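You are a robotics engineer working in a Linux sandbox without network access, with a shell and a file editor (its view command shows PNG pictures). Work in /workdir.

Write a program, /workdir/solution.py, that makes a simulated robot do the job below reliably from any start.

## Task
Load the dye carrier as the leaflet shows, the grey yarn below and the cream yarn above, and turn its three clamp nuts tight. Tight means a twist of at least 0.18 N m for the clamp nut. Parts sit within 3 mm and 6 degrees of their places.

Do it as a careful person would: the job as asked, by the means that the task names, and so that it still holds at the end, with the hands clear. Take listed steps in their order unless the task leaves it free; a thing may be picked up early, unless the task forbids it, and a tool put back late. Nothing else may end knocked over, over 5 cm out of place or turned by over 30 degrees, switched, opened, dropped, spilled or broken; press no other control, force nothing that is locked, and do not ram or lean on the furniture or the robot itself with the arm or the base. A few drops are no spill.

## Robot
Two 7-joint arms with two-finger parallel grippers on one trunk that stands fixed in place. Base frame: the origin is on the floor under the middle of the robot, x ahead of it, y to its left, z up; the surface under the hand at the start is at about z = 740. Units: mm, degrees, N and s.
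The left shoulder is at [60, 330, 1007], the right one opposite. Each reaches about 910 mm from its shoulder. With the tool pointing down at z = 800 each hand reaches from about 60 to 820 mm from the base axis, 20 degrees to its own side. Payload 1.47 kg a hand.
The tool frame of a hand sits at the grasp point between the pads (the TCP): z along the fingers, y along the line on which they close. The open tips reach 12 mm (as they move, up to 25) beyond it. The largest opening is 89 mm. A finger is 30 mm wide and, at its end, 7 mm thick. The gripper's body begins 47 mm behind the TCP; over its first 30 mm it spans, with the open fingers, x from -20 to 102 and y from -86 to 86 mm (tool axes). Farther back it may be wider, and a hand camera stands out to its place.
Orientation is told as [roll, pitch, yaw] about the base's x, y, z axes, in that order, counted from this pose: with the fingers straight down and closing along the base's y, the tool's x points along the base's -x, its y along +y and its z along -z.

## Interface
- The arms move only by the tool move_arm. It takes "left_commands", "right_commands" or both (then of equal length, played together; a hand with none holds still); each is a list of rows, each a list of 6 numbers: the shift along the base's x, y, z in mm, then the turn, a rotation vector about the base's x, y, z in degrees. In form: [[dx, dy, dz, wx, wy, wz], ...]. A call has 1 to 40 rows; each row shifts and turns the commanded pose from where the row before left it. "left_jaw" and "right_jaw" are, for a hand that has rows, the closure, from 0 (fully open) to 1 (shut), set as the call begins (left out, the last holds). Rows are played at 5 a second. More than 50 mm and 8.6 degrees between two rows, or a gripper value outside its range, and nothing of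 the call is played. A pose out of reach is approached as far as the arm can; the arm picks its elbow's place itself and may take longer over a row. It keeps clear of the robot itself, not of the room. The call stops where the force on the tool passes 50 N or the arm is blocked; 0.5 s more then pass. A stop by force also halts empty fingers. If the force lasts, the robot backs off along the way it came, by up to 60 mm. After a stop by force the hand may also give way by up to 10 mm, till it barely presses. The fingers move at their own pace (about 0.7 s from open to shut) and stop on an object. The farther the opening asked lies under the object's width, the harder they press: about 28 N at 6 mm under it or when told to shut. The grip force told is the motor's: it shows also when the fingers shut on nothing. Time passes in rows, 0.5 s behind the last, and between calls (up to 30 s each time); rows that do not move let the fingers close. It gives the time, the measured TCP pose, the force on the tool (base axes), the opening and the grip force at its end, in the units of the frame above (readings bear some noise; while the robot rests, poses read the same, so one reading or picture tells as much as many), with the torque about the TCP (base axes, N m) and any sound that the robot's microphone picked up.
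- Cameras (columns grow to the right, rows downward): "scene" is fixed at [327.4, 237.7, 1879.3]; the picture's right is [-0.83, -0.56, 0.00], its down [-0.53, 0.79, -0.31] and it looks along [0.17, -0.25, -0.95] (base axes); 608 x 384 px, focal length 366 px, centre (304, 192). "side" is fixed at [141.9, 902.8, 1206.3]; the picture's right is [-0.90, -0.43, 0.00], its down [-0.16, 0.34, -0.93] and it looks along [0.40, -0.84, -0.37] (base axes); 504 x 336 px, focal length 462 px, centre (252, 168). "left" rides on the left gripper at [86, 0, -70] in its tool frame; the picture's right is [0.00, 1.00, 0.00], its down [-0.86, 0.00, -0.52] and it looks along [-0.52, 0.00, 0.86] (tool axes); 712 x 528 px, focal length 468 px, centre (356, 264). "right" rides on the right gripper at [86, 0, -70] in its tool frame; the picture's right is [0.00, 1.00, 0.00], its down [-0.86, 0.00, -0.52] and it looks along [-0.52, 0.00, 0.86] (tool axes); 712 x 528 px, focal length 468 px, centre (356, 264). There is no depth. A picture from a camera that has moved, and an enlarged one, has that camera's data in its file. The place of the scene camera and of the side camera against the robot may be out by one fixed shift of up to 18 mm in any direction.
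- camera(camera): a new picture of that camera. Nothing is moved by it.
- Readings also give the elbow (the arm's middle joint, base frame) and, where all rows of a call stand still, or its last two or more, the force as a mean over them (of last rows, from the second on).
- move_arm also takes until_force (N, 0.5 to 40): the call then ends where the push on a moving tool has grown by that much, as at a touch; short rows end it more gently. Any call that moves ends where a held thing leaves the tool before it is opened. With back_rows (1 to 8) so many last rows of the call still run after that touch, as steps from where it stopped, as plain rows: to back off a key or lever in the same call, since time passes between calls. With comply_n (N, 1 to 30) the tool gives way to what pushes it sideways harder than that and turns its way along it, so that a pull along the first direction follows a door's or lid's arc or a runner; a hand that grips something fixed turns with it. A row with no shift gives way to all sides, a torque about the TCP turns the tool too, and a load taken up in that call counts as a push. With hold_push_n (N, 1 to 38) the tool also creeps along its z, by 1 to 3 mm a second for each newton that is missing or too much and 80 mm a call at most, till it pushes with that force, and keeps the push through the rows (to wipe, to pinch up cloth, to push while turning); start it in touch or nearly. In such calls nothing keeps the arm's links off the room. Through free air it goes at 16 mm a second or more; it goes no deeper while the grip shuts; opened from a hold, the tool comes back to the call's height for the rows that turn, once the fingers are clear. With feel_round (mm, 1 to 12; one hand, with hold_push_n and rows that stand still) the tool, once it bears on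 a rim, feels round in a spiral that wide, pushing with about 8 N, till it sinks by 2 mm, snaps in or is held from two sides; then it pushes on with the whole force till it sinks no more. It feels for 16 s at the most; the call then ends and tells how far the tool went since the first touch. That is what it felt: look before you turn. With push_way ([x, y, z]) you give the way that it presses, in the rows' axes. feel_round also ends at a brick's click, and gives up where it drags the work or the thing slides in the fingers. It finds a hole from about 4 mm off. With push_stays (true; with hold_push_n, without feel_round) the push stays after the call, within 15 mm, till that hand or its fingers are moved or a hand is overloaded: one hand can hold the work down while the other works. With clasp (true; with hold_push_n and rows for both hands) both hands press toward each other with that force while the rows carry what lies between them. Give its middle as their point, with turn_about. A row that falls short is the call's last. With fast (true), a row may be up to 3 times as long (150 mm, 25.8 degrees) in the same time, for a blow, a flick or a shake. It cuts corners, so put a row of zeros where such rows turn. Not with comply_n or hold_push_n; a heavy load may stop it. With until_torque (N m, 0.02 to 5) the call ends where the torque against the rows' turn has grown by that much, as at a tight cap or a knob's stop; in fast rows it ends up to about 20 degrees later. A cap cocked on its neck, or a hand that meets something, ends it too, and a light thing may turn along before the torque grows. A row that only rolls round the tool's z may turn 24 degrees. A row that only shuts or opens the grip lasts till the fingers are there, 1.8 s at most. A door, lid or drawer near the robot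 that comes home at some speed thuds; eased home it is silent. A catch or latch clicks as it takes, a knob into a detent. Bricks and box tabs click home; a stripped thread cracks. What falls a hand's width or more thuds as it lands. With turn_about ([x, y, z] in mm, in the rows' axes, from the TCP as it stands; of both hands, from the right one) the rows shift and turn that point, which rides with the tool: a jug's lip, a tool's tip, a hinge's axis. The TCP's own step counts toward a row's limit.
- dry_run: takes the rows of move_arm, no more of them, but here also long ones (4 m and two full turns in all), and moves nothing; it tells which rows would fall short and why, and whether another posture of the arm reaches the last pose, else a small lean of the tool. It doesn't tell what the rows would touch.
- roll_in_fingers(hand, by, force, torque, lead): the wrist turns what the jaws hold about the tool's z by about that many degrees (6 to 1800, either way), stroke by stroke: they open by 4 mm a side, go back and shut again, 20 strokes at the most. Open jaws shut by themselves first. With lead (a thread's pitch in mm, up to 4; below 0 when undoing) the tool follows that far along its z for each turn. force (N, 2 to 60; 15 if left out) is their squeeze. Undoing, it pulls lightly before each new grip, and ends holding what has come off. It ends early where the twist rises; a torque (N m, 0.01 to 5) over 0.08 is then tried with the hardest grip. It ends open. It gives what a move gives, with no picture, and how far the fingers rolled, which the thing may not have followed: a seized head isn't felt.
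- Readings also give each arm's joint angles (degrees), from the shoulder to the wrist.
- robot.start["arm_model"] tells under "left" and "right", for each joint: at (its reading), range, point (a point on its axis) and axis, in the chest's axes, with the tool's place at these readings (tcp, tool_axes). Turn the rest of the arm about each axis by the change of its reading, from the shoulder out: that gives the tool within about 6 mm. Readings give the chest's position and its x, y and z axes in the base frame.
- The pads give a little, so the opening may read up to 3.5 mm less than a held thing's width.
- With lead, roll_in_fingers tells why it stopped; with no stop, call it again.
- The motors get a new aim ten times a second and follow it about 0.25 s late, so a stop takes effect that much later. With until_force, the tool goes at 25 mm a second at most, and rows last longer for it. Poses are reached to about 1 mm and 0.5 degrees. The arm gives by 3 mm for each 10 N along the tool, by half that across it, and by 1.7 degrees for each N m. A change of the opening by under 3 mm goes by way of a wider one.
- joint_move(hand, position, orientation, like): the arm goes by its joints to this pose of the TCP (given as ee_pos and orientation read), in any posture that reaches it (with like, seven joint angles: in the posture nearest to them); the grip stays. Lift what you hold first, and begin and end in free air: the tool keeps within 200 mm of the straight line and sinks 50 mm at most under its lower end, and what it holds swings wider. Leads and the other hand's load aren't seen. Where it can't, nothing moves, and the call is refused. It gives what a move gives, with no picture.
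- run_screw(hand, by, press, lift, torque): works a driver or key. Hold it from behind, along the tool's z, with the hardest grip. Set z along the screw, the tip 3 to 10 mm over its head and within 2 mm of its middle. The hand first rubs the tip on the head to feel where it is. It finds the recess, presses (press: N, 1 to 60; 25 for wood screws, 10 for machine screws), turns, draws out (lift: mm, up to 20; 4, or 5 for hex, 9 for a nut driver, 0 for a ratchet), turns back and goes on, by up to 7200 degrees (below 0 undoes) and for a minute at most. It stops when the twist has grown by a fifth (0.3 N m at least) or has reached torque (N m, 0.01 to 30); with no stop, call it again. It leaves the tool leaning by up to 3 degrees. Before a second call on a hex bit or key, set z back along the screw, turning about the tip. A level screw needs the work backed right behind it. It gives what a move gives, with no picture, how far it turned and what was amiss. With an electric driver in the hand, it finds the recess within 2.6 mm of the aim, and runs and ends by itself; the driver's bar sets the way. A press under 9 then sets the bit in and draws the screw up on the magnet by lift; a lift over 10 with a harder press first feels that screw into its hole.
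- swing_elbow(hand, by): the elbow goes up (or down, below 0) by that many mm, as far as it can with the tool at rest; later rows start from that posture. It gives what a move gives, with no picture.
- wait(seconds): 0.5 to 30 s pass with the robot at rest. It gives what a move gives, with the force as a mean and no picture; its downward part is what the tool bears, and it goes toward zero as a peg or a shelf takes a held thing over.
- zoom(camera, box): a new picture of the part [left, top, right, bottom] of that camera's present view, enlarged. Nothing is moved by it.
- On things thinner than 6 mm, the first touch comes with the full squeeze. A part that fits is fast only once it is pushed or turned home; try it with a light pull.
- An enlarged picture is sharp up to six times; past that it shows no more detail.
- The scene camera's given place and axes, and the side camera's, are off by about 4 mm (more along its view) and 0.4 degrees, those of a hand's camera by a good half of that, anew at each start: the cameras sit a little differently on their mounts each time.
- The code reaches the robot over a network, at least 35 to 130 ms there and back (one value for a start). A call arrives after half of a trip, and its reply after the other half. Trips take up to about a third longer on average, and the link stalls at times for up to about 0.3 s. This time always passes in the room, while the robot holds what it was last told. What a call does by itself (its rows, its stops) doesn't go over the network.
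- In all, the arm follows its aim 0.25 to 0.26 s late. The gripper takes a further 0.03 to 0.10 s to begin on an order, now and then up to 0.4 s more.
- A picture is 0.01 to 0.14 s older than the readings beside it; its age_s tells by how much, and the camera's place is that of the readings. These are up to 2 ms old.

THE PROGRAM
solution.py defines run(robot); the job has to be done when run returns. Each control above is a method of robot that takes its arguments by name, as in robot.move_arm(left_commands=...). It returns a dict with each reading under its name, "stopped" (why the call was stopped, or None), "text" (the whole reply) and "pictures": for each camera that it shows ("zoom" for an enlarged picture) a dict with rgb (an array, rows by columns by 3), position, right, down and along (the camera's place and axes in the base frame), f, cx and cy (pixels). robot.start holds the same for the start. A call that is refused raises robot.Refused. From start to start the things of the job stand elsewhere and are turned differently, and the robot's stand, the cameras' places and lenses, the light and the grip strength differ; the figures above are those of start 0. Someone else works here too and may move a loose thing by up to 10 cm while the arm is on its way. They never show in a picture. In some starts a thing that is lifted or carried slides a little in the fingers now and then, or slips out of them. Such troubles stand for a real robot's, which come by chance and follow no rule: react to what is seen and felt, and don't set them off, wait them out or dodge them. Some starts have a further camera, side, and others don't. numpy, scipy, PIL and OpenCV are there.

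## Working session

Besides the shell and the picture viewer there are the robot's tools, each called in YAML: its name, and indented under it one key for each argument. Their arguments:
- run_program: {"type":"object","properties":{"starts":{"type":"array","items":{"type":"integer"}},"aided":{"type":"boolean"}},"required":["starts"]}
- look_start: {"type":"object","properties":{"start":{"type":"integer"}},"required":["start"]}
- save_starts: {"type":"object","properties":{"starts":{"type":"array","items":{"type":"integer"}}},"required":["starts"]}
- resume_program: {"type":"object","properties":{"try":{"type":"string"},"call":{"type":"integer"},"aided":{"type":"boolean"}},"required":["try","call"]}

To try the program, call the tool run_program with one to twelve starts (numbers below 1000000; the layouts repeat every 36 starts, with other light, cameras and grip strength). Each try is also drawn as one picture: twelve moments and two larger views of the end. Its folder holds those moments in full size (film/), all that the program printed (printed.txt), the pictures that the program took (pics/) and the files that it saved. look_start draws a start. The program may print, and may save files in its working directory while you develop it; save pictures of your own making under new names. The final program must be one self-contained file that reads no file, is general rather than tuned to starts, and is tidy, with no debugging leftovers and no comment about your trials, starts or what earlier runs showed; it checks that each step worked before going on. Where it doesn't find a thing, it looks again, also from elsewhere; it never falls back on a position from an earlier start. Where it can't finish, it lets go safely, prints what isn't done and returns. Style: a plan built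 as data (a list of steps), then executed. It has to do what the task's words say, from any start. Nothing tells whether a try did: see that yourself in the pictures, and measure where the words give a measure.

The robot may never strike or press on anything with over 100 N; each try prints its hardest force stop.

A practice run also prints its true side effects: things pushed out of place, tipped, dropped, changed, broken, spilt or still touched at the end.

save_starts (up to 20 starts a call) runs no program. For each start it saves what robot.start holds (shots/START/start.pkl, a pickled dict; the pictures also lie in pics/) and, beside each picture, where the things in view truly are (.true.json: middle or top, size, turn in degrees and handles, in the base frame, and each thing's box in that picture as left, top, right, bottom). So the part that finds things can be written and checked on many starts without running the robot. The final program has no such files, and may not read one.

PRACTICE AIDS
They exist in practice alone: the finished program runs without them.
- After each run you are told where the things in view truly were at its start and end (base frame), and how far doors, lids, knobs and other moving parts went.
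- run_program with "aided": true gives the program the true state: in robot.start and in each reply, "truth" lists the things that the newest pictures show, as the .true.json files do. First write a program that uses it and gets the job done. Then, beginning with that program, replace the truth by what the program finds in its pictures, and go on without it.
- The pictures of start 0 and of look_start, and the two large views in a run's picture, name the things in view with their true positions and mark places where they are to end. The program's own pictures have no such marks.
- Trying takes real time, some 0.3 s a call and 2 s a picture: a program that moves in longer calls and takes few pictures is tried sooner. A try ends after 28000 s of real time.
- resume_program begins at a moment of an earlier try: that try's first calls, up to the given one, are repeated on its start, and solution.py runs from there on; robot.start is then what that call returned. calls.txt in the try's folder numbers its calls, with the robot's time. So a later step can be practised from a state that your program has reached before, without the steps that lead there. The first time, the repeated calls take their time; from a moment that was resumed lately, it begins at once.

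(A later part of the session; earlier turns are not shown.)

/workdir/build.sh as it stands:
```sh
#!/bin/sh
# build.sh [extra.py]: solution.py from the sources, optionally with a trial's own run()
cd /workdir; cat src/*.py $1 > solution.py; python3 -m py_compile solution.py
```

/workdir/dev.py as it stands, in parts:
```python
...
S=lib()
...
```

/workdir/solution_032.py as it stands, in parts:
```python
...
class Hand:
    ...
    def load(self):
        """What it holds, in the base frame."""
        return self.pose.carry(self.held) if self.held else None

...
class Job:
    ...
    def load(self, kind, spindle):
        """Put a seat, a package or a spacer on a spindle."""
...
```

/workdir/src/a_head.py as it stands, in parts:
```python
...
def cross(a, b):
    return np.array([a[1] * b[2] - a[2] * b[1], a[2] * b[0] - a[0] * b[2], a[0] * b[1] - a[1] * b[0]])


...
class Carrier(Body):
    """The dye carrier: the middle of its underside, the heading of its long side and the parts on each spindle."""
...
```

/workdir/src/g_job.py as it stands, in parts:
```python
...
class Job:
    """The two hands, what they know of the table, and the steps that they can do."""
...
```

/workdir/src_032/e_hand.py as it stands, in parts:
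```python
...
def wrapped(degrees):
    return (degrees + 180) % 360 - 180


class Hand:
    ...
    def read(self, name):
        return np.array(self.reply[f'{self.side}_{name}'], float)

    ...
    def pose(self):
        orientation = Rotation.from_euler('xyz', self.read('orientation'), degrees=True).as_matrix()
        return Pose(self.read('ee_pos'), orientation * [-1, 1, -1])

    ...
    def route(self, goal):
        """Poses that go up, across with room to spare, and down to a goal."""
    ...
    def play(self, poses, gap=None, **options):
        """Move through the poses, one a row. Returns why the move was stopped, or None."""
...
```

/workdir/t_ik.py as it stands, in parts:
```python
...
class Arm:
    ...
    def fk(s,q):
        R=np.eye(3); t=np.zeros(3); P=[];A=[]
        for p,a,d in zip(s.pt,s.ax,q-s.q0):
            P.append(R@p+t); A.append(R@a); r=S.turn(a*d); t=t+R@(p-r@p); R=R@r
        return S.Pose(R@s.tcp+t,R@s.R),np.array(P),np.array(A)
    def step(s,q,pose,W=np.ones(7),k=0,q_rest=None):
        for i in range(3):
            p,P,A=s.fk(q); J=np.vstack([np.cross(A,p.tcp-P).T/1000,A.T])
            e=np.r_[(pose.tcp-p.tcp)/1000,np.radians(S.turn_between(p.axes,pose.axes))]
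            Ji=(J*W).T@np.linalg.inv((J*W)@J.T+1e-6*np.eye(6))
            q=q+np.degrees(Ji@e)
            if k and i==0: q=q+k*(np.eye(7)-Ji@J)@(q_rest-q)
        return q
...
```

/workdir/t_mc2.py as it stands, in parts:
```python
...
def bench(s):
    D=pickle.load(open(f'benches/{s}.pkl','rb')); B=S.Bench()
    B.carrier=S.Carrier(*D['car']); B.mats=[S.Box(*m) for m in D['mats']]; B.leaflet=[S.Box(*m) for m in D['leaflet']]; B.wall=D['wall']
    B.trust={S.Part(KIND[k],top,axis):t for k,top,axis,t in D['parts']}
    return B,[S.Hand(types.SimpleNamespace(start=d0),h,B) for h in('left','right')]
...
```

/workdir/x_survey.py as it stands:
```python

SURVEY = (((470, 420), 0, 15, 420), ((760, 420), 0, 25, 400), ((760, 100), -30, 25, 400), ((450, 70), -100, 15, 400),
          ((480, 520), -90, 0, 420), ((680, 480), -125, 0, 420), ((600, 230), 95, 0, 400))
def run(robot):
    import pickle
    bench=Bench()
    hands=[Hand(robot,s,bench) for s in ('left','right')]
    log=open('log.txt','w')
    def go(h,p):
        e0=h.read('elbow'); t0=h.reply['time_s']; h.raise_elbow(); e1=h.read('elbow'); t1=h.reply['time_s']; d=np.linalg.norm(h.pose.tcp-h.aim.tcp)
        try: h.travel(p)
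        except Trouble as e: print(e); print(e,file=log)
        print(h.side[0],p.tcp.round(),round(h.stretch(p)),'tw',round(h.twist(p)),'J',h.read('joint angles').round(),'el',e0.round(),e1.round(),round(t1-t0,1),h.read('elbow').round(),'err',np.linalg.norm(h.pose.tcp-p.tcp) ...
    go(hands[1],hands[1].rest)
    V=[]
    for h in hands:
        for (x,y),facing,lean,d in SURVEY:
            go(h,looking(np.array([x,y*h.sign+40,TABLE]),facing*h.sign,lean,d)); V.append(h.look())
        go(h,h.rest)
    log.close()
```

run_program:
  starts: [162]

```text
start 162: the program ran to its end; ended at 1393 s after 739 calls; force stops 0; side effects: none; picture: runs/033_start162/film.png
truly, at the start (base frame, mm): dye carrier middle [678.0, 165.0, 809.0], turned -2.0 degrees; grey yarn package middle [794.0, 471.0, 761.0], turned -58.0 degrees; grey yarn package middle [499.0, 280.0, 761.0], turned -126.0 degrees; grey yarn package middle [601.0, 283.0, 761.0], turned 32.0 degrees; cream yarn package middle [423.0, 463.0, 766.0], turned 12.0 degrees; cream yarn package middle [530.0, 588.0, 767.0], turned 52.0 degrees; cream yarn package middle [453.0, 142.0, 761.0], turned 137.0 degrees; steel seat middle [818.0, -214.0, 746.0], turned 0.0 degrees; red spacer middle [452.0, -28.0, 744.0], turned -29.0 degrees; steel seat middle [716.0, -344.0, 746.0], turned 174.0 degrees; red spacer middle [524.0, -264.0, 753.0], turned 2.0 degrees; steel seat middle [530.0, 61.0, 746.0], turned 177.0 degrees; red spacer middle [410.0, -327.0, 744.0], turned -174.0 degrees; clamp nut middle [664.0, 62.0, 750.0], turned 160.0 degrees; clamp nut middle [604.0, -18.0, 750.0], turned -39.0 degrees; clamp nut middle [769.0, 55.0, 750.0], turned 58.0 degrees
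truly, at the end (base frame, mm): dye carrier middle [678.0, 166.0, 809.0], turned -2.0 degrees; grey yarn package middle [763.0, 163.0, 798.0], turned -86.0 degrees; grey yarn package middle [593.0, 169.0, 798.0], turned -128.0 degrees; grey yarn package middle [679.0, 166.0, 798.0], turned 17.0 degrees; cream yarn package middle [593.0, 168.0, 849.0], turned -28.0 degrees; cream yarn package middle [763.0, 163.0, 849.0], turned 1.0 degrees; cream yarn package middle [678.0, 165.0, 849.0], turned 147.0 degrees; steel seat middle [594.0, 169.0, 770.0], turned 35.0 degrees; red spacer middle [679.0, 166.0, 823.0], turned 3.0 degrees; steel seat middle [679.0, 165.0, 770.0], turned -136.0 degrees; red spacer middle [764.0, 163.0, 823.0], turned 30.0 degrees; steel seat middle [764.0, 162.0, 770.0], turned -62.0 degrees; red spacer middle [593.0, 168.0, 823.0], turned -178.0 degrees; clamp nut middle [593.0, 169.0, 880.0], turned 15.0 degrees; clamp nut middle [678.0, 166.0, 880.0], turned 179.0 degrees; clamp nut middle [763.0, 163.0, 880.0], turned 155.0 degrees
Trouble with "put a red spacer on spindle 1": the fingers did not close on the red spacer
Nut 1 is tight at 0.32 N m.
Nut 2 is tight at 0.29 N m.
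Nut 3 is tight at 0.32 N m.
Done.
```

```bash
cd /workdir/runs/032_start162 && ls pics/*.png | sed 's/pics\///; s/.png//' | awk -F_ '$1>250 && $1<470' | tr '\n' ' '; echo; grep camera calls.txt | awk '$1>250 && $1<470 {printf "%s(%s) ", $1, $2}'; echo; cat pics/368_right.json
```

```text
253_left 255_left 257_left 271_left 273_left 275_left 287_left 289_left 299_left 303_left 305_left 325_left 327_left 337_left 339_left 341_left 350_left 352_left 361_left 368_right 370_right 384_right 387_right 396_right 401_right 409_left 411_left 421_left 423_left 433_left 435_left 437_left 451_left 453_left 462_left 464_left 466_left 
252(448.0) 261(460.9) 265(471.5) 267(476.8) 286(501.8) 288(503.6) 297(514.7) 299(522.4) 301(527.7) 309(542.3) 311(544.3) 320(555.3) 326(565.9) 328(571.1) 342(592.6) 344(594.5) 353(607.2) 358(617.7) 365(634.8) 367(640.3) 377(656.4) 379(659.4) 388(670.4) 390(676.7) 392(681.9) 405(699.6) 407(701.5) 416(712.2) 418(717.6) 420(722.9) 430(738.1) 432(741.0) 441(752.0) 443(758.5) 445(763.8) 460(782.1) 462(786.1) 464(790.6) 466(796.7) 468(813.9) 
{"position": [460.0, -271.8, 1023.3], "right": [0.7454, -0.6665, -0.0006], "down": [-0.6133, -0.6863, 0.391], "along": [-0.2611, -0.2912, -0.9204], "f": 468.5, "cx": 356.0, "cy": 264.0, "age_s": 0.029}
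```

```bash
cd /workdir && cat > solution.py <<'E'
def run(robot):
    print(robot.start['text'])
    print(robot.camera(camera='scene')['text'][:100])
E
```

```text
(no output)
```

resume_program:
  try: "032_start162"
  call: 354

```text
start 162: the program ran to its end; ended at 612 s after 1 calls; force stops 0; side effects: none; picture: runs/034_start162/film.png
truly, at the start (base frame, mm): dye carrier middle [678.0, 165.0, 809.0], turned -2.0 degrees; grey yarn package middle [794.0, 471.0, 761.0], turned -58.0 degrees; grey yarn package middle [499.0, 280.0, 761.0], turned -126.0 degrees; grey yarn package middle [601.0, 283.0, 761.0], turned 32.0 degrees; cream yarn package middle [423.0, 463.0, 766.0], turned 12.0 degrees; cream yarn package middle [530.0, 588.0, 767.0], turned 52.0 degrees; cream yarn package middle [453.0, 142.0, 761.0], turned 137.0 degrees; steel seat middle [818.0, -214.0, 746.0], turned 0.0 degrees; red spacer middle [452.0, -28.0, 744.0], turned -29.0 degrees; steel seat middle [716.0, -344.0, 746.0], turned 174.0 degrees; red spacer middle [524.0, -264.0, 753.0], turned 2.0 degrees; steel seat middle [530.0, 61.0, 746.0], turned 177.0 degrees; red spacer middle [410.0, -327.0, 744.0], turned -174.0 degrees; clamp nut middle [664.0, 62.0, 750.0], turned 160.0 degrees; clamp nut middle [604.0, -18.0, 750.0], turned -39.0 degrees; clamp nut middle [769.0, 55.0, 750.0], turned 58.0 degrees
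truly, at the end (base frame, mm): dye carrier middle [678.0, 165.0, 809.0], turned -2.0 degrees; grey yarn package middle [764.0, 162.0, 798.0], turned -86.0 degrees; grey yarn package middle [611.0, 48.0, 761.0], turned 84.0 degrees; grey yarn package middle [679.0, 165.0, 798.0], turned 20.0 degrees; cream yarn package middle [423.0, 463.0, 766.0], turned 12.0 degrees; cream yarn package middle [530.0, 588.0, 767.0], turned 52.0 degrees; cream yarn package middle [453.0, 142.0, 761.0], turned 137.0 degrees; steel seat middle [594.0, 169.0, 770.0], turned 34.0 degrees; red spacer middle [452.0, -28.0, 744.0], turned -29.0 degrees; steel seat middle [679.0, 165.0, 770.0], turned -138.0 degrees; red spacer middle [524.0, -264.0, 753.0], turned 2.0 degrees; steel seat middle [763.0, 162.0, 770.0], turned 177.0 degrees; red spacer middle [594.0, 169.0, 781.0], turned 178.0 degrees; clamp nut middle [665.0, 62.0, 750.0], turned 160.0 degrees; clamp nut middle [604.0, -18.0, 750.0], turned -39.0 degrees; clamp nut middle [769.0, 55.0, 750.0], turned 58.0 degrees
time_s: 611.7
left_ee_pos: [444.9, 537.1, 1142.6]
left_orientation: [-0.3, -0.9, 165.9]
left_ft_force: [-0.1, -0.5, -0.2]
left_torque: [-0.03, -0.03, 0.05]
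left_finger_gap: 61.0
left_gripper_force: 0.0
left_joint angles: [-8.8, -6.1, -17.5, 94.3, -2.7, 92.0, -40.3]
left_elbow: [75.9, 347.5, 1304.1]
right_ee_pos: [498.7, -155.8, 1012.0]
right_orientation: [-0.7, 2.1, -150.1]
right_ft_force: [-0.3, 0.2, -0.2]
right_torque: [-0.01, 0.03, -0.02]
right_finger_gap: 61.9
right_gripper_force: 0.1
right_joint angles: [-57.4, -10.5, 74.0, 112.5, 12.0, 68.9, -17.6]
right_elbow: [81.0, -267.5, 1295.8]
right joints allow a turn about the tool's z of: [230.0, -160.0]
chest position: [-0.1, -0.1, 1006.9]
chest axes: [[1.0, 0.0, 0.0], [0.0, 1.0, 0.0], [0.0, 0.0, 1.0]]
taken
```

```bash
cd /workdir && cp solution_032.py solution.py; cd runs/032_start162; for p in 361_left 368_right 370_right 384_right 387_right 396_right 401_right 409_left; do echo $p $(cat pics/$p.json); done; ls film; python3 - <<'E'
import json, numpy as np
LENS=np.array([85.6,0,-70.]);LA=np.array([[0, 1, 0], [-0.8565, 0, -0.5162], [-0.5162, 0, 0.8565]])
for p in '361_left 368_right 370_right 384_right 387_right 396_right 401_right 409_left'.split():
    j=json.load(open(f'pics/{p}.json'));A=np.array([j['right'],j['down'],j['along']]);T=A.T@LA
    print(p,(np.array(j['position'])-T@LENS).round(0),'facing',np.degrees(np.arctan2(T[1,0],T[0,0])).round(),'up',(-T[:,2]).round(2))
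E
```

```text
361_left {"position": [762.0, 142.0, 1009.7], "right": [-0.2627, -0.9649, 0.0044], "down": [-0.8185, 0.2252, 0.5286], "along": [-0.511, 0.1353, -0.8489], "f": 468.5, "cx": 356.0, "cy": 264.0, "age_s": 0.023}
368_right {"position": [460.0, -271.8, 1023.3], "right": [0.7454, -0.6665, -0.0006], "down": [-0.6133, -0.6863, 0.391], "along": [-0.2611, -0.2912, -0.9204], "f": 468.5, "cx": 356.0, "cy": 264.0, "age_s": 0.029}
370_right {"position": [459.9, -272.0, 919.7], "right": [0.7456, -0.6664, -0.0013], "down": [-0.6129, -0.6865, 0.3911], "along": [-0.2615, -0.2908, -0.9204], "f": 468.5, "cx": 356.0, "cy": 264.0, "age_s": 0.026}
384_right {"position": [615.5, 188.4, 1019.3], "right": [0.7099, -0.7043, -0.0043], "down": [-0.6453, -0.6528, 0.3967], "along": [-0.2822, -0.2788, -0.918], "f": 468.5, "cx": 356.0, "cy": 264.0, "age_s": 0.03}
387_right {"position": [647.9, 223.5, 999.7], "right": [0.7094, -0.7048, 0.0013], "down": [-0.6438, -0.6472, 0.4082], "along": [-0.2869, -0.2904, -0.9128], "f": 468.5, "cx": 356.0, "cy": 264.0, "age_s": 0.035}
396_right {"position": [649.5, 221.2, 1023.2], "right": [0.7047, -0.7095, -0.0009], "down": [-0.6477, -0.6437, 0.4075], "along": [-0.2898, -0.2866, -0.9131], "f": 468.5, "cx": 356.0, "cy": 264.0, "age_s": 0.018}
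401_right {"position": [571.7, -84.5, 1097.2], "right": [0.5164, -0.8562, -0.015], "down": [-0.7561, -0.4641, 0.4615], "along": [-0.4022, -0.227, -0.887], "f": 468.5, "cx": 356.0, "cy": 264.0, "age_s": 0.033}
409_left {"position": [584.3, 664.7, 1005.0], "right": [0.5888, -0.784, 0.1963], "down": [-0.7401, -0.4254, 0.5209], "along": [-0.3249, -0.452, -0.8308], "f": 468.5, "cx": 356.0, "cy": 264.0, "age_s": 0.04}
00_0s.png
01_61s.png
02_98s.png
03_189s.png
04_264s.png
05_410s.png
06_564s.png
07_819s.png
08_958s.png
09_1185s.png
10_1391s.png
11_1655s.png
361_left [678. 164. 941.] facing -15.0 up [0.02 0.   1.  ]
368_right [ 410. -328.  942.] facing 48.0 up [-0.09 -0.1   0.99]
370_right [ 410. -328.  838.] facing 48.0 up [-0.09 -0.11  0.99]
384_right [562. 135. 938.] facing 45.0 up [-0.09 -0.1   0.99]
387_right [594. 169. 920.] facing 45.0 up [-0.09 -0.09  0.99]
396_right [595. 167. 943.] facing 45.0 up [-0.09 -0.09  0.99]
401_right [ 502. -125. 1022.] facing 31.0 up [-0.05 -0.05  1.  ]
409_left [523. 602. 938.] facing 37.0 up [-0.1   0.17  0.98]
```

```bash
cd /workdir && grep -rhoE "blocked[^|]{0,160}" runs/*/printed.txt runs/*/log.txt 2>/dev/null | cut -c1-170 | sort | uniq -c | sort -rn | head -20; grep -l "blocked" runs/*/printed.txt
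```

```text
      6 blocked (forearm on something outside); the commanded pose is now the measured one
      3 blocked (forearm on something outside); the comm
      3 blocked (forearm o
runs/010_start15/printed.txt
runs/010_start16/printed.txt
runs/018_start11/printed.txt
runs/032_start162/printed.txt
```

View /workdir/runs/032_start162/film/06_564s.png

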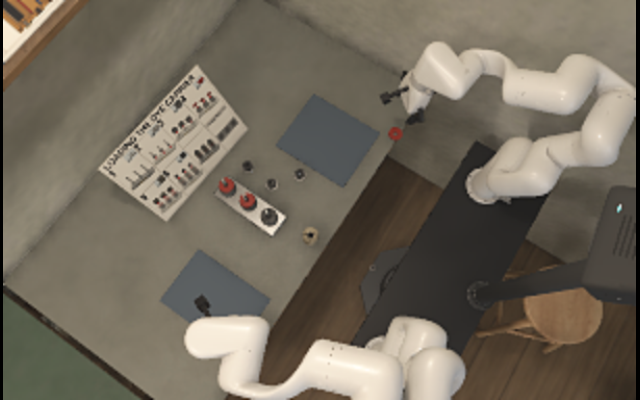

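```bash
cd /workdir && grep -n "ELBOW\|joint_move" runs/033_start162/log.txt | cut -c1-220; for r in runs/027_* runs/026_*; do echo $r $(grep -c ELBOW $r/log.txt) $(grep ELBOW $r/log.txt | python3 -c "
import sys,re
v=[float(re.findall(r'-?\d+\.?\d*',l.split('ELBOW')[1])[1]) for l in sys.stdin]
print(min(v) if v else '')"); done
```

```text
2:   1    1.8     joint_move None
3:  13   25.6     joint_move None
11:  67  140.6     joint_move None
84: 156  297.6     joint_move None
469: 595 1058.1     joint_move None
runs/027_start105 14 -451.9
runs/027_start108 2 -441.1
runs/027_start71 4 -524.9
runs/027_start73 28 -483.8
runs/027_start74 2 -383.7
runs/027_start75 3 -386.9
runs/027_start76 2 -438.2
runs/027_start77 23 -395.8
runs/027_start78 0
runs/027_start79 4 -510.0
runs/027_start80 2 -383.3
runs/027_start81 2 -392.5
runs/026_start43 2 -487.9
runs/026_start45 0
runs/026_start46 3 -421.2
```

```bash
cd /workdir && python3 - <<'E'
import pickle,glob
import numpy as np
s=pickle.load(open(sorted(glob.glob('shots/*/start.pkl'))[0],'rb'))
print(s['arm_model']['right'])
print(s['right_joint angles'], s['right_elbow'])
E
cat t_ik3.py | head -60
```

```text
{'at': [-58.5, -24.69, 43.91, 125.77, 17.6, 73.32, 157.47], 'range': [[-175.0, 175.0], [-116.0, 118.0], [-175.0, 175.0], [-3.0, 181.0], [-175.0, 175.0], [-95.0, 178.0], [-175.0, 175.0]], 'point': [[60.0, -330.0, 0.0], [60.0, -330.0, 0.0], [-3.9, -225.6, 266.2], [45.0, -235.9, 282.0], [376.7, -348.1, 254.5], [376.7, -348.1, 254.5], [446.9, -377.2, 157.5]], 'axis': [[0.0, 0.0, 1.0], [0.8527, 0.5225, 0.0], [-0.2183, 0.3562, 0.9086], [0.2851, 0.9137, -0.2897], [0.8848, -0.3671, -0.2869], [0.3832, 0.9237, 0.0], [0.0, -0.0001, -1.0]], 'slides': [False, False, False, False, False, False, False], 'tcp': [446.9, -377.2, 7.7], 'tool_axes':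 [[-1.0, 0.0, 0.0], [0.0, 1.0, 0.0], [0.0, -0.0001, -1.0]]}
[-58.5, -24.7, 43.9, 125.8, 17.6, 73.3, 157.5] [43.8, -234.7, 1288.8]
from t_ik import *
d=pickle.load(open('shots/11/start.pkl','rb')); a=Arm(d['arm_model']['right']); B=S.Bench(); h=S.Hand(types.SimpleNamespace(start=d),'right',B)
def top(q,p):
    for i in range(60):
        _,P,A=a.fk(q); J=np.vstack([np.cross(A,p.tcp-P).T/1000,A.T]); n=np.linalg.svd(J)[2][-1]
        g=(np.cross(A[:3],P[3]-P[:3])[:,2]@n[:3])
        if abs(g)<2: break
        q=a.step(q+n*np.clip(g*0.15,-4,4),p)
    return q
def aside(q,p):
    e=a.fk(q)[1][3]-h.shoulder
    return h.sign*e@S.heading(h.azimuth(h.wrist(p))+90), a.fk(q)[1][3][1]
def go(q,p,step=40,show=False):
    h.reply=dict(h.reply); h.reply['right_joint angles']=q
    for w in h.line(h.aim,p,step):
        q=a.step(q,w)
        if show: print(w.tcp,round(w.facing),np.array(aside(q,w)),q.round())
    h.aim=p
    return q
q=a.q0.copy()
q=go(q,S.posed([684,-236,800],12)); q=top(q,h.aim); print(aside(q,h.aim))
q=go(q,S.posed([534,165,940],160)); print(aside(q,h.aim))
for i in range(2):
    q=go(q,S.posed([534,165,907],46+135)); print(aside(q,h.aim))
    q=go(q,S.posed([534,165,907],46-135)); print(aside(q,h.aim))
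q=go(q,h.rest,show=True)
```

```bash
cd /workdir && for s in 71 79 73 105; do echo == $s; grep -n -B4 -A2 "ELBOW" runs/027_start$s/log.txt | grep -v "settled\|confirm\|held\|car\[" | cut -c1-210 | head -40; done; cat t_ik.py
```

```text
== 71
1-   0    0.0 survey 
2:   1    1.7    ELBOW [  78.3 -524.9 1232.3] [ 423.8 -278.6 1040.1] [  83.2  -46.   -53.2  123.7  -35.2   88.5 -131.4]
3:   2    3.4    ELBOW [  12.7 -392.  1295.1] [ 424.  -278.1 1040. ] [  37.7  -24.2  -24.5  126.2  -10.1   76.3 -155.2]
4-   2    3.4     joint_move None
5:   3    4.7    ELBOW [  11.7 -381.7 1294. ] [ 428.3 -296.9 1045. ] [  31.4  -23.2  -21.8  125.1   -8.7   76.7 -129.9]
6-   4    5.9     joint_move None
7-  10   13.7    mv r 1 [] [ 439.1 -370.1 1060. ] F [-0.3 -0.6 -0.5] T [0.02 0.01 0.01] yaw -160.0 gap 88.8 0.1 
--
447- 570 1061.2    stroke (279.99 False) [629.3 -33.4 910.5]
448- 571 1062.2    mv r 1 ['right_jaw'] [622.6 -28.1 904.5] F [ 0.3 -0.2 -0.7] T [0.04 0.01 0.01] yaw 68.2 gap 44.9 0.1 
449- 573 1063.2    on_spindle clamp[623.44 -29.62 897.16][0. 0. 1.]
450- 573 1063.2 tighten  1
451: 576 1069.6    ELBOW [  13.2 -386.1 1299.7] [ 439.4 -370.4 1059.9] [ 28.  -22.2 -28.  120.8 -10.6  78.9 -16.4]
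452- 577 1070.9     joint_move None
== 79
1-   0    0.0 survey 
2:   1    1.5    ELBOW [ 100. -510. 1243.] [ 432.9 -254.6 1066.7] [  89.1  -43.3  -54.   117.5  -33.7   91.3 -129.5]
3:   2    3.4    ELBOW [  24.8 -385.2 1297.7] [ 432.5 -254.7 1065.9] [  39.8  -21.3  -23.4  119.9   -8.4   79.8 -153.3]
4-   2    3.4     joint_move None
5:   3    4.8    ELBOW [  21.4 -378.3 1298.7] [ 434.6 -276.7 1066.4] [  33.8  -21.4  -21.2  120.3   -7.7   79.7 -128.5]
6-   4    6.0     joint_move None
7-  35   67.0    mv r 1 ['right_jaw'] [ 753.6 -380.3 1037.4] F [-0.3 -0.4 -0.5] T [ 0.    0.   -0.03] yaw 179.8 gap 88.8 0.1 
--
349- 447  789.2    stroke (120.56 False) [724.8  37.9 915.8]
350- 448  791.4    mv r 1 ['right_jaw'] [722.6  37.5 909.3] F [-0.9 -0.9 -0.3] T [-0.02 -0.01  0.01] yaw 147.8 gap 44.5 0.0 
351- 450  792.4    on_spindle clamp[731.48  33.09 897.4 ][ 0. -0.  1.]
352- 450  792.4 tighten  0
353: 452  796.9    ELBOW [  50.2 -397.8 1297.2] [ 483.3 -305.4 1040.7] [ 51.5 -19.  -40.8 119.9 -15.8  71.7   4.6]
354- 453  798.4     joint_move None
355- 455  800.8     joint_move None
== 73
1-   0    0.0 survey 
2:   1    1.4    ELBOW [  51.4 -483.8 1260.4] [ 395.8 -246.9 1077.8] [  73.8  -39.   -41.9  122.   -24.8   89.1 -133.5]
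3:   2    2.9    ELBOW [  -1.9 -394.2 1289.5] [ 395.7 -246.6 1077.9] [  35.8  -27.2  -16.8  123.3   -7.7   82.8 -151. ]
4-   2    2.9     joint_move None
5:   3    4.3    ELBOW [  -6.3 -383.6 1294.7] [ 404.8 -269.9 1073.8] [  29.2  -26.   -15.   123.4   -6.6   81.9 -127.2]
6-   4    5.3     joint_move None
7-  10   12.9    mv r 1 [] [ 440.3 -370.1 1060.1] F [ 0.1  0.2 -0.2] T [0. 0. 0.] yaw -160.2 gap 88.7 0.0 
--
35-  94  176.5    seated True [0.69]
36-  94  176.5 load  steel seat 1
37-  94  176.5 search  steel seat
38-  94  176.5 pick  G(9.6 right steel[ 720.11 -523.3   753.  ] lean 8 f324)
39:  97  190.2    ELBOW [ 288.1 -380.6 1197.2] [ 721.  -523.2  942.4] [-10.8  40.6  -7.4  65.6   2.   66.4  18.9]
40:  98  192.4    ELBOW [ 283.8 -381.3 1195.7] [ 719.6 -524.4  941. ] [-10.9  40.4  -7.4  66.1   2.   66.1  18.8]
42- 100  197.6    mv r 21 ['until_force'] [ 719.1 -523.8  838.8] F [-0.5  0.8  0.6] T [ 0.   -0.01 -0.01] yaw 144.3 gap 88.6 0.1 
43: 100  197.6    ELBOW [ 300.2 -380.4 1177.6] [ 719.1 -523.8  838.8] [-10.7  45.1  -7.1  75.2   2.5  52.4  19. ]
45- 102  198.8    mv r 1 ['right_jaw'] [ 719.1 -523.8  839. ] F [-0.3  0.2 -0.3] T [-0.05  0.    0.02] yaw 144.3 gap 49.7 0.0 
46: 102  198.8    ELBOW [ 300.2 -380.4 1177.6] [ 719.1 -523.8  839. ] [-10.7  45.1  -7.1  75.2   2.5  52.4  19. ]
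47- 103  201.6    mv r 11 ['until_force'] [ 720.1 -523.5  784.3] F [-0.2 -0.5  0.3] T [0.   0.01 0.  ] yaw 144.3 gap 49.7 0.1 
48: 103  201.6    ELBOW [ 311.3 -387.2 1157.8] [ 720.1 -523.5  784.3] [-10.8  49.7  -6.8  76.5   2.8  46.4  19.1]
49: 104  202.6    ELBOW [ 311.  -385.2 1160.8] [ 718.6 -523.4  784.2] [-10.8  49.5  -6.8  77.    2.8  46.2  19. ]
50: 105  203.5    ELBOW [ 309.  -386.4 1155. ] [ 718.6 -522.7  783.1] [-11.   49.6  -6.6  76.8   3.2  46.3  19.3]
52- 106  204.9    mv r 4 ['until_force'] [ 718.9 -522.7  767.6] F [ 1.1  0.2 -0.8] T [ 0.01 -0.02  0.02] yaw 143.7 gap 49.7 0.0 
53: 106  204.9    ELBOW [ 316.  -385.1 1150.6] [ 718.9 -522.7  767.6] [-11.   51.1  -6.5  76.8   3.4  44.8  19.2]
55- 107  206.4    mv r 1 ['right_jaw'] [ 719.  -522.6  767.6] F [0.2 0.3 1.5] T [-0.02 -0.03  0.02] yaw 143.7 gap 34.5 27.0 
56: 107  206.4    ELBOW [ 316.  -385.1 1150.6] [ 719.  -522.6  767.6] [-11.   51.2  -6.5  76.7   3.3  44.9  19.2]
57- 108  207.1    mv r 1 ['right_jaw'] [ 719.  -522.6  767.6] F [-0.9  0.  -0.4] T [-0.02  0.02 -0.01] yaw 143.7 gap 34.5 27.6 
58: 108  207.1    ELBOW [ 316.  -385.1 1150.6] [ 719.  -522.6  767.6] [-11.   51.2  -6.5  76.8   3.3  44.9  19.2]
59: 109  208.9    ELBOW [ 301.5 -379.9 1178.8] [ 718.9 -523.7  838.4] [-10.6  45.   -7.2  75.3   2.6  52.3  19. ]
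60- 109  208.9 bring_over  right 1
61: 110  210.4    ELBOW [ 282.2 -376.5 1195.6] [ 718.6 -524.2  921.1] [-10.6  40.5  -7.6  69.1   2.2  63.   18.8]
--
185- 243  450.4    mv r 21 ['until_force'] [ 492.7 -524.9  838.8] F [ 0.1 -0.2 -0.3] T [ 0.02 -0.03 -0.03] yaw 155.9 gap 88.9 0.0 
187- 245  451.5    mv r 1 ['right_jaw'] [ 492.9 -525.   838.8] F [-0.1  0.2  0.5] T [0.   0.02 0.03] yaw 155.9 gap 61.7 0.0 
188- 246  454.7    mv r 13 ['until_force'] [ 492.8 -524.5  777.1] F [-0.3 -0.1 -0.2] T [ 0.02 -0.03  0.02] yaw 155.9 gap 61.7 0.2 
189: 246  454.7    ELBOW [ 198.1 -375.2 1267.4] [ 492.8 -524.5  777.1] [-14.7  19.4  -9.5 127.3   6.   34.   -4.6]
191- 247  455.9    mv r 3 ['until_force'] [ 492.4 -524.9  764.1] F [-0.1 -0.3  0.1] T [ 0.01 -0.01  0.03] yaw 155.9 gap 61.7 0.0 
192: 247  455.9    ELBOW [ 208.7 -375.7 1257.8] [ 492.4 -524.9  764.1] [-15.   21.1  -9.2 127.4   6.6  32.1  -5.1]
194- 248  457.3    mv r 1 ['right_jaw'] [ 492.4 -524.9  764.2] F [0.2 0.  0.4] T [-0.01  0.02 -0.03] yaw 155.9 gap 47.3 27.3 
195: 248  457.3    ELBOW [ 208.7 -375.7 1257.8] [ 492.4 -524.9  764.2] [-15.   21.1  -9.2 127.4   6.6  32.1  -5. ]
== 105
1-   0    0.0 survey 
2:   1    1.4    ELBOW [ 203.1 -451.9 1233.6] [ 580.3 -256.3 1002.2] [ -57.1   37.8   86.1   97.1  -38.2   82.  -138.5]
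3-   2    3.8     joint_move None
4-   9   12.9    mv r 1 [] [ 440.2 -370.6 1059. ] F [ 0.1  0.3 -0.5] T [0.   0.01 0.02] yaw -159.7 gap 88.7 0.1 
--
321- 413  701.8    seated True [0.74]
322- 413  701.8 start_nut  0
323- 413  701.8 search  clamp nut
324- 413  701.8 pick  G(6.9 right clamp[ 724.4  -539.16  761.  ] lean 8 f324)
325: 416  710.6    ELBOW [ 293.8 -379.5 1183.1] [ 724.8 -538.1  940.2] [ -9.1  43.5 -12.9  61.6   6.9  68.1  15.8]
326: 417  711.8    ELBOW [ 293.8 -379.5 1183.1] [ 725.  -537.6  940.6] [ -9.1  43.5 -12.8  61.6   6.9  68.2  15.8]
328- 419  717.0    mv r 21 ['until_force'] [ 724.1 -537.7  837.7] F [ 0.5  0.1 -1.2] T [ 0.   -0.01  0.  ] yaw 144.1 gap 88.7 0.1 
329: 419  717.0    ELBOW [ 306.8 -378.6 1166.5] [ 724.1 -537.7  837.7] [ -8.8  47.7 -12.   71.4   7.7  54.2  15.4]
331- 421  718.5    mv r 1 ['right_jaw'] [ 724.1 -537.7  837.8] F [ 0.2 -0.1  0.1] T [ 0.02  0.   -0.02] yaw 144.1 gap 44.5 0.1 
332: 421  718.5    ELBOW [ 306.8 -378.6 1166.5] [ 724.1 -537.7  837.8] [ -8.8  47.7 -12.   71.5   7.7  54.1  15.4]
333- 422  721.2    mv r 10 ['until_force'] [ 724.3 -538.5  791.7] F [ 0.7 -0.1  0.3] T [0.   0.   0.03] yaw 144.1 gap 44.5 0.1 
334: 422  721.2    ELBOW [ 314.1 -378.9 1151.4] [ 724.3 -538.5  791.7] [ -9.1  51.5 -11.4  72.6   8.3  49.2  15.2]
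335: 423  722.1    ELBOW [ 315.5 -379.1 1151.4] [ 723.6 -538.4  791.5] [ -9.1  51.3 -11.4  73.    8.3  49.   15.1]
337- 424  723.5    mv r 4 ['until_force'] [ 723.7 -538.5  770.6] F [ 0.4 -0.5 -0.4] T [-0.01  0.01  0.  ] yaw 144.1 gap 44.5 0.1 
338: 424  723.5    ELBOW [ 321.8 -382.8 1142.1] [ 723.7 -538.5  770.6] [ -9.2  53.3 -11.1  73.1   8.5  46.9  15.1]
339: 425  724.5    ELBOW [ 320.3 -383.5 1141.7] [ 723.4 -538.5  772.1] [ -9.2  53.1 -11.2  73.2   8.5  47.1  15.1]
341- 426  725.6    mv r 1 ['right_jaw'] [ 723.4 -538.5  772. ] F [-0.4 -0.2  1. ] T [0.   0.03 0.03] yaw 144.1 gap 31.7 22.2 
342: 426  725.6    ELBOW [ 319.9 -385.3 1143.9] [ 723.4 -538.5  772. ] [ -9.2  53.1 -11.2  73.2   8.5  47.1  15.1]
343- 427  726.4    mv r 1 ['right_jaw'] [ 723.4 -538.5  772. ] F [ 0.1 -0.4 -0.5] T [ 0.    0.01 -0.03] yaw 144.1 gap 31.7 22.0 
344: 427  726.4    ELBOW [ 319.9 -385.3 1143.9] [ 723.4 -538.5  772. ] [ -9.2  53.1 -11.2  73.2   8.5  47.1  15.1]
345: 428  728.2    ELBOW [ 303.9 -379.9 1166.2] [ 723.4 -538.2  836.8] [ -8.9  47.6 -11.9  71.8   7.6  53.9  15.4]
346- 428  728.2 bring_over  right 0
347: 429  729.6    ELBOW [ 291.3 -378.5 1186.2] [ 722.3 -539.1  922.6] [ -9.2  43.1 -12.4  65.    6.7  65.   15.7]
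--
363- 455  784.6    stroke (279.99 False) [595.4  56.2 906.6]
364- 456  786.0    mv r 1 ['right_jaw'] [595.5  56.6 907.4] F [-0.2  0.6  0.2] T [0.01 0.02 0.01] yaw 75.8 gap 44.6 0.0 
365- 458  787.1    on_spindle clamp[595.16  55.55 896.54][ 0. -0.  1.]
366- 458  787.1 tighten  0
367: 460  793.1    ELBOW [  24.1 -378.8 1297.7] [ 447.1 -345.8 1054.4] [ 31.9 -20.4 -28.5 120.2 -10.3  78.5  -6.4]
368- 461  794.4     joint_move None
369- 463  796.5    mv r 1 [] [ 440.6 -370.1 1060. ] F [-0.4  0.7  0. ] T [-0.02 -0.02  0.03] yaw -159.8 gap 44.6 0.0 
from dev import *
import types,re
from scipy.spatial.transform import Rotation as Rot
exec(open('x_survey.py').read().split('def run')[0])
class Arm:
    def __init__(s,m):
        s.q0=np.array(m['at']); s.pt=np.array(m['point'])+[0,0,1007]; s.ax=S.unit(np.array(m['axis'])); s.tcp=np.array(m['tcp'])+[0,0,1007]; s.R=np.array(m['tool_axes']).T
    def fk(s,q):
        R=np.eye(3); t=np.zeros(3); P=[];A=[]
        for p,a,d in zip(s.pt,s.ax,q-s.q0):
            P.append(R@p+t); A.append(R@a); r=S.turn(a*d); t=t+R@(p-r@p); R=R@r
        return S.Pose(R@s.tcp+t,R@s.R),np.array(P),np.array(A)
    def step(s,q,pose,W=np.ones(7),k=0,q_rest=None):
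        for i in range(3):
            p,P,A=s.fk(q); J=np.vstack([np.cross(A,p.tcp-P).T/1000,A.T])
            e=np.r_[(pose.tcp-p.tcp)/1000,np.radians(S.turn_between(p.axes,pose.axes))]
            Ji=(J*W).T@np.linalg.inv((J*W)@J.T+1e-6*np.eye(6))
            q=q+np.degrees(Ji@e)
            if k and i==0: q=q+k*(np.eye(7)-Ji@J)@(q_rest-q)
        return q
if __name__=='__main__':
  for s in (0,2,24,33,15):
    d=pickle.load(open(f'shots/{s}/start.pkl','rb'))
    L=[np.array(re.search(r'el \[(.*?)\]',l).group(1).split(),float) for l in open(f'runs/010_start{s}/printed.txt') if l[0]=='r']
    print(s,'start',d['right_elbow'],'true',[int(l[1]) for l in L])
    for k in (0,0.02):
      a=Arm(d['arm_model']['right']); h=S.Hand(types.SimpleNamespace(start=d),'right'); q=a.q0.copy(); out=[]
      for p in [h.rest]+[S.looking(np.array([x,-y,740.]),-f,l,dd) for (x,y),f,l,dd in SURVEY]+[h.rest]:
        for w in h.line(h.aim,p)+[p,p]: q=a.step(q,w,k=k,q_rest=a.q0)
        h.aim=p; h.reply=dict(h.reply); h.reply['right_joint angles']=q; out.append(int(a.fk(q)[1][3][1]))
      print('    k',k,out)
  print([ (s,int(pickle.load(open(f'shots/{s}/start.pkl','rb'))['right_elbow'][1]),int(min(t['centre'][1] for t in truth(s)))) for s in range(36)])
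```

```bash
cd /workdir && cat > x_elbow.py <<'E'

np.set_printoptions(precision=1, suppress=True, linewidth=200)
def run(robot):
    job = Job(robot); job.bench.carrier = Carrier(np.array([678., 165, 740]), 178.)
    h = job.hands[1]
    def say(t): print(t, h.pose.tcp, round(h.pose.facing), h.read('joint angles'), h.read('elbow'), h.reply['time_s'], h.reply.get('stopped'))
    say('start')
    for p in h.route(h.rest):
        h.play([p]); say('row')
E
./build.sh x_elbow.py
```

```text
(no output)
```

resume_program:
  try: "032_start162"
  call: 353

```text
start 162: the program ran to its end; ended at 633 s after 22 calls; force stops 0; side effects: none; picture: runs/035_start162/film.png
truly, at the start (base frame, mm): dye carrier middle [678.0, 165.0, 809.0], turned -2.0 degrees; grey yarn package middle [794.0, 471.0, 761.0], turned -58.0 degrees; grey yarn package middle [499.0, 280.0, 761.0], turned -126.0 degrees; grey yarn package middle [601.0, 283.0, 761.0], turned 32.0 degrees; cream yarn package middle [423.0, 463.0, 766.0], turned 12.0 degrees; cream yarn package middle [530.0, 588.0, 767.0], turned 52.0 degrees; cream yarn package middle [453.0, 142.0, 761.0], turned 137.0 degrees; steel seat middle [818.0, -214.0, 746.0], turned 0.0 degrees; red spacer middle [452.0, -28.0, 744.0], turned -29.0 degrees; steel seat middle [716.0, -344.0, 746.0], turned 174.0 degrees; red spacer middle [524.0, -264.0, 753.0], turned 2.0 degrees; steel seat middle [530.0, 61.0, 746.0], turned 177.0 degrees; red spacer middle [410.0, -327.0, 744.0], turned -174.0 degrees; clamp nut middle [664.0, 62.0, 750.0], turned 160.0 degrees; clamp nut middle [604.0, -18.0, 750.0], turned -39.0 degrees; clamp nut middle [769.0, 55.0, 750.0], turned 58.0 degrees
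truly, at the end (base frame, mm): dye carrier middle [678.0, 165.0, 809.0], turned -2.0 degrees; grey yarn package middle [764.0, 162.0, 798.0], turned -86.0 degrees; grey yarn package middle [611.0, 48.0, 761.0], turned 84.0 degrees; grey yarn package middle [679.0, 165.0, 798.0], turned 20.0 degrees; cream yarn package middle [423.0, 463.0, 766.0], turned 12.0 degrees; cream yarn package middle [530.0, 588.0, 767.0], turned 52.0 degrees; cream yarn package middle [453.0, 142.0, 761.0], turned 137.0 degrees; steel seat middle [594.0, 169.0, 770.0], turned 34.0 degrees; red spacer middle [452.0, -28.0, 744.0], turned -29.0 degrees; steel seat middle [679.0, 165.0, 770.0], turned -138.0 degrees; red spacer middle [524.0, -264.0, 753.0], turned 2.0 degrees; steel seat middle [763.0, 162.0, 770.0], turned 177.0 degrees; red spacer middle [594.0, 169.0, 781.0], turned 178.0 degrees; clamp nut middle [665.0, 62.0, 750.0], turned 160.0 degrees; clamp nut middle [604.0, -18.0, 750.0], turned -39.0 degrees; clamp nut middle [769.0, 55.0, 750.0], turned 58.0 degrees
ow [517.2 -86.9 995.1] 34 [-40.2  19.2  76.3 105.4 -19.6  67.8   8.6] [ 175.9 -358.7 1281.7] 616.0 None
row [ 508.3 -121.1 1001.7] 32 [-55.6  12.4  85.5 109.8 -12.3  67.    2.3] [ 141.2 -358.4 1294.4] 616.8 None
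row [ 498.5 -156.1 1009.8] 30 [-76.3  13.9 103.5 113.  -13.6  68.7   2. ] [ 123.  -376.5 1296.9] 618.3 None
row [ 488.8 -192.9 1020.4] 28 [-86.2  21.6 112.9 115.4 -20.   72.1   5.6] [ 112.9 -415.2 1287. ] 619.2 None
row [ 481.5 -221.9 1026.2] 27 [-91.2  25.8 116.7 116.9 -23.4  74.9   6.9] [ 105.8 -436.8 1279.5] 620.3 stopped in row 1 (right hand): the arm was blocked (forearm on something outside); the commanded pose is now the measured one
row [ 477.9 -223.2 1028.8] 27 [-94.3  24.4 119.3 117.2 -22.2  75.    5.6] [  98.4 -431.4 1283.2] 622.0 stopped in row 1 (right hand): the arm was blocked; the commanded pose is now the measured one
row [ 475.8 -229.8 1031.7] 27 [-98.9  23.4 122.5 117.6 -21.   74.9   3.7] [  91.1 -424.1 1287.2] 623.7 stopped in row 2 (right hand): the arm was blocked (forearm on something outside); the commanded pose is now the measured one
row [ 472.4 -243.1 1035. ] 27 [-103.8   23.4  125.8  118.3  -20.6   75.4    2.5] [  81.3 -428.9 1285.5] 625.4 stopped in row 2 (right hand): the arm was blocked (forearm on something outside); the commanded pose is now the measured one
row [ 468.6 -256.3 1037.1] 26 [-108.9   23.4  129.1  119.2  -20.    75.7    1.1] [  70.9 -426.8 1291. ] 627.1 stopped in row 2 (right hand): the arm was blocked (forearm on something outside); the commanded pose is now the measured one
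row [ 465.4 -269.5 1039.4] 26 [-113.7   23.5  132.   119.8  -19.4   76.    -0.5] [  62.8 -424.2 1289.9] 628.9 stopped in row 2 (right hand): the arm was blocked (forearm on something outside); the commanded pose is now the measured one
row [ 461.1 -283.7 1042.6] 25 [-118.4   23.9  134.7  120.4  -18.9   76.5   -1.6] [  48.3 -420.8 1291.7] 630.6 stopped in row 2 (right hand): the arm was blocked (forearm on something outside); the commanded pose is now the measured one
row [ 457.6 -301.7 1045.2] 24 [-123.4   24.1  137.   120.7  -18.1   77.1   -3.7] [  41.4 -421.8 1291.9] 632.3 stopped in row 2 (right hand): the arm was blocked (forearm on something outside); the commanded pose is now the measured one
row [ 452.4 -319.2 1049.2] 23 [-124.3   26.1  136.4  120.9  -19.5   78.6   -3.8] [  37.5 -428.8 1286.8] 633.3 stopped in row 2 (right hand): the arm was blocked (forearm on something outside); the commanded pose is now the measured one
```

```bash
cd /workdir && cut -c1-150 runs/035_start162/printed.txt | head -14
```

```text
start [593.4 168.8 941.6] 45 [ 38.3  66.1  25.2  21.7 -23.3  87.3   2.5] [ 272.3 -135.4 1081.7] 604.2 None
row [588.5 159.5 939.9] 45 [ 26.2  61.3  49.4  39.8 -43.4  83.9  10.7] [ 289.3 -171.5 1119.1] 605.1 None
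row [586.8 161.2 941.3] 45 [ 26.3  61.2  49.4  39.8 -43.1  83.9  10.7] [ 288.8 -173.  1116.8] 605.9 None
row [586.8 161.2 941.2] 45 [ 26.4  61.2  49.4  39.8 -43.1  83.9  10.7] [ 288.8 -173.  1116.8] 606.6 None
row [576.3 125.4 948.3] 43 [ 15.2  52.5  52.2  58.6 -40.4  78.7  14.7] [ 292.1 -223.5 1159.3] 608.2 None
row [564.1  91.2 955.2] 42 [  6.2  45.5  54.8  71.7 -37.6  74.5  16.5] [ 284.6 -261.7 1190.9] 609.0 None
row [556.   55.1 963.3] 40 [ -2.1  40.9  58.7  80.2 -36.2  73.2  17.6] [ 273.4 -293.  1211.7] 610.5 None
row [547.7  20.8 970.3] 39 [ -9.9  35.7  61.4  87.6 -32.6  71.1  16.6] [ 257.9 -319.9 1230.7] 611.4 None
row [537.1 -16.5 978.2] 37 [-19.1  30.8  65.9  94.3 -29.4  70.1  15.4] [ 235.4 -339.5 1247.5] 613.0 None
row [527.9 -51.9 986.7] 35 [-28.4  24.9  69.8 100.3 -24.7  68.6  12.5] [ 205.3 -354.9 1263.1] 614.5 None
row [517.2 -86.9 995.1] 34 [-40.2  19.2  76.3 105.4 -19.6  67.8   8.6] [ 175.9 -358.7 1281.7] 616.0 None
row [ 508.3 -121.1 1001.7] 32 [-55.6  12.4  85.5 109.8 -12.3  67.    2.3] [ 141.2 -358.4 1294.4] 616.8 None
row [ 498.5 -156.1 1009.8] 30 [-76.3  13.9 103.5 113.  -13.6  68.7   2. ] [ 123.  -376.5 1296.9] 618.3 None
row [ 488.8 -192.9 1020.4] 28 [-86.2  21.6 112.9 115.4 -20.   72.1   5.6] [ 112.9 -415.2 1287. ] 619.2 None
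```

```bash
cd /workdir && cat > t_ik4.py <<'E'
from t_ik import *
d=pickle.load(open('shots/11/start.pkl','rb')); a=Arm(d['arm_model']['right'])
np.set_printoptions(precision=0,suppress=True,linewidth=200)
def nearest(q,like):
    p=a.fk(q)[0]
    for i in range(300):
        _,P,A=a.fk(q); J=np.vstack([np.cross(A,p.tcp-P).T/1000,A.T]); n=np.linalg.svd(J)[2][-1]
        g=n@(like-q)
        if abs(g)<0.2: break
        q=a.step(q+n*np.clip(g*0.5,-3,3),p)
    return q
for l in open('runs/035_start162/printed.txt'):
    v=re.findall(r'\[(.*?)\]',l)
    if len(v)<3: continue
    q=np.array(v[1].split(),float); like=np.array([S.wrapped(q[0]+q[2]),q[1],0,q[3],0,q[5],q[6]])
    q2=nearest(q,like); p=a.fk(q)[0]
    dev=np.array([a.fk(q+t*(q2-q))[0].tcp-p.tcp for t in np.linspace(0,1,11)])
    e=a.fk(q2)[1][3]
    print(p.tcp,q,'->',q2,'elbow',a.fk(q)[1][3],e,'dev',dev[5],abs(dev).max(0))
E
python3 t_ik4.py
```

```text
[594. 169. 941.] [ 38.  66.  25.  22. -23.  87.   2.] -> [43. 66. -1. 20.  1. 87. -2.] elbow [ 271. -134. 1082.] [ 272. -133. 1076.] dev [-0. -2. -4.] [0. 2. 4.]
[589. 159. 940.] [ 26.  61.  49.  40. -43.  84.  11.] -> [45. 54. -5. 42.  4. 77. -3.] elbow [ 288. -173. 1118.] [ 254. -144. 1136.] dev [-14.   2. -25.] [14.  3. 25.]
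[588. 161. 941.] [ 26.  61.  49.  40. -43.  84.  11.] -> [45. 54. -5. 42.  4. 77. -3.] elbow [ 287. -173. 1118.] [ 253. -144. 1136.] dev [-14.   2. -24.] [14.  3. 24.]
[587. 162. 941.] [ 26.  61.  49.  40. -43.  84.  11.] -> [45. 54. -5. 42.  4. 77. -3.] elbow [ 287. -173. 1118.] [ 253. -144. 1136.] dev [-14.   2. -24.] [14.  3. 24.]
[576. 126. 948.] [ 15.  52.  52.  59. -40.  79.  15.] -> [44. 43. -5. 61.  4. 71. -4.] elbow [ 292. -224. 1160.] [ 233. -168. 1187.] dev [-17.   2. -35.] [17.  3. 35.]
[564.  91. 956.] [  6.  46.  55.  72. -38.  74.  16.] -> [43. 34. -4. 74.  3. 67. -4.] elbow [ 284. -262. 1191.] [ 215. -193. 1221.] dev [-17.   2. -39.] [17.  3. 39.]
[556.  55. 963.] [ -2.  41.  59.  80. -36.  73.  18.] -> [41. 28. -4. 82.  3. 66. -4.] elbow [ 274. -293. 1211.] [ 200. -214. 1243.] dev [-17.   3. -44.] [17.  4. 44.]
[548.  21. 970.] [-10.  36.  61.  88. -33.  71.  17.] -> [39. 22. -4. 89.  3. 65. -5.] elbow [ 256. -317. 1230.] [ 185. -235. 1260.] dev [-15.   2. -44.] [15.  3. 44.]
[537. -16. 979.] [-19.  31.  66.  94. -29.  70.  15.] -> [37. 16. -4. 96.  2. 64. -5.] elbow [ 235. -340. 1248.] [ 168. -255. 1274.] dev [-13.   2. -45.] [13.  3. 45.]
[528. -52. 986.] [-28.  25.  70. 100. -25.  69.  12.] -> [ 34.  11.  -4. 101.   2.  64.  -6.] elbow [ 206. -353. 1265.] [ 150. -273. 1285.] dev [ -9.   2. -42.] [ 9.  3. 42.]
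[518. -87. 995.] [-40.  19.  76. 105. -20.  68.   9.] -> [ 31.   6.  -3. 106.   1.  65.  -6.] elbow [ 176. -361. 1280.] [ 132. -291. 1293.] dev [ -6.   1. -39.] [ 6.  2. 39.]
[ 508. -122. 1001.] [-56.  12.  86. 110. -12.  67.   2.] -> [ 27.   2.  -3. 110.   1.  66.  -8.] elbow [ 141. -356. 1292.] [ 115. -305. 1298.] dev [ -3.   0. -32.] [ 3.  1. 32.]
[ 499. -157. 1009.] [-76.  14. 104. 113. -14.  69.   2.] -> [-68.  26. 101. 112. -26.  73.  11.] elbow [ 124. -375. 1294.] [ 151. -420. 1276.] dev [-1. -0.  2.] [1. 0. 2.]
[ 489. -193. 1021.] [-86.  22. 113. 115. -20.  72.   6.] -> [-73.  37. 109. 114. -35.  79.  17.] elbow [ 114. -415. 1287.] [ 154. -473. 1251.] dev [-2. -0.  4.] [2. 0. 4.]
[ 481. -222. 1026.] [-91.  26. 117. 117. -23.  75.   7.] -> [-77.  43. 113. 115. -39.  84.  20.] elbow [ 105. -437. 1281.] [ 149. -498. 1236.] dev [-3. -0.  5.] [3. 0. 5.]
[ 478. -223. 1028.] [-94.  24. 119. 117. -22.  75.   6.] -> [-77.  43. 114. 115. -40.  85.  20.] elbow [  98. -431. 1284.] [ 148. -499. 1235.] dev [-3. -0.  7.] [3. 1. 7.]
[ 476. -231. 1032.] [-99.  23. 122. 118. -21.  75.   4.] -> [-78.  44. 115. 116. -40.  86.  19.] elbow [  90. -426. 1287.] [ 145. -503. 1234.] dev [-4. -1.  9.] [4. 1. 9.]
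[ 473. -243. 1035.] [-104.   23.  126.  118.  -21.   75.    2.] -> [-80.  45. 116. 116. -41.  88.  20.] elbow [  80. -426. 1288.] [ 140. -511. 1230.] dev [-5. -1. 12.] [ 5.  1. 12.]
[ 469. -256. 1037.] [-109.   23.  129.  119.  -20.   76.    1.] -> [-82.  47. 118. 117. -42.  89.  20.] elbow [  71. -425. 1289.] [ 134. -518. 1226.] dev [-6. -1. 14.] [ 6.  2. 14.]
[ 465. -269. 1040.] [-114.   24.  132.  120.  -19.   76.   -0.] -> [-84.  48. 119. 117. -42.  90.  19.] elbow [  62. -423. 1290.] [ 127. -524. 1222.] dev [-7. -2. 16.] [ 7.  2. 16.]
[ 461. -284. 1043.] [-118.   24.  135.  120.  -19.   76.   -2.] -> [-86.  49. 120. 118. -43.  92.  19.] elbow [  53. -422. 1290.] [ 120. -531. 1218.] dev [-8. -2. 18.] [ 8.  2. 18.]
[ 458. -302. 1046.] [-123.   24.  137.  121.  -18.   77.   -4.] -> [-89.  50. 121. 118. -43.  93.  18.] elbow [  43. -420. 1290.] [ 110. -537. 1215.] dev [-9. -2. 20.] [ 9.  3. 20.]
[ 453. -320. 1049.] [-124.   26.  136.  121.  -20.   79.   -4.] -> [-91.  52. 122. 118. -44.  95.  18.] elbow [  37. -429. 1287.] [ 102. -544. 1209.] dev [-9. -1. 18.] [ 9.  2. 18.]
```

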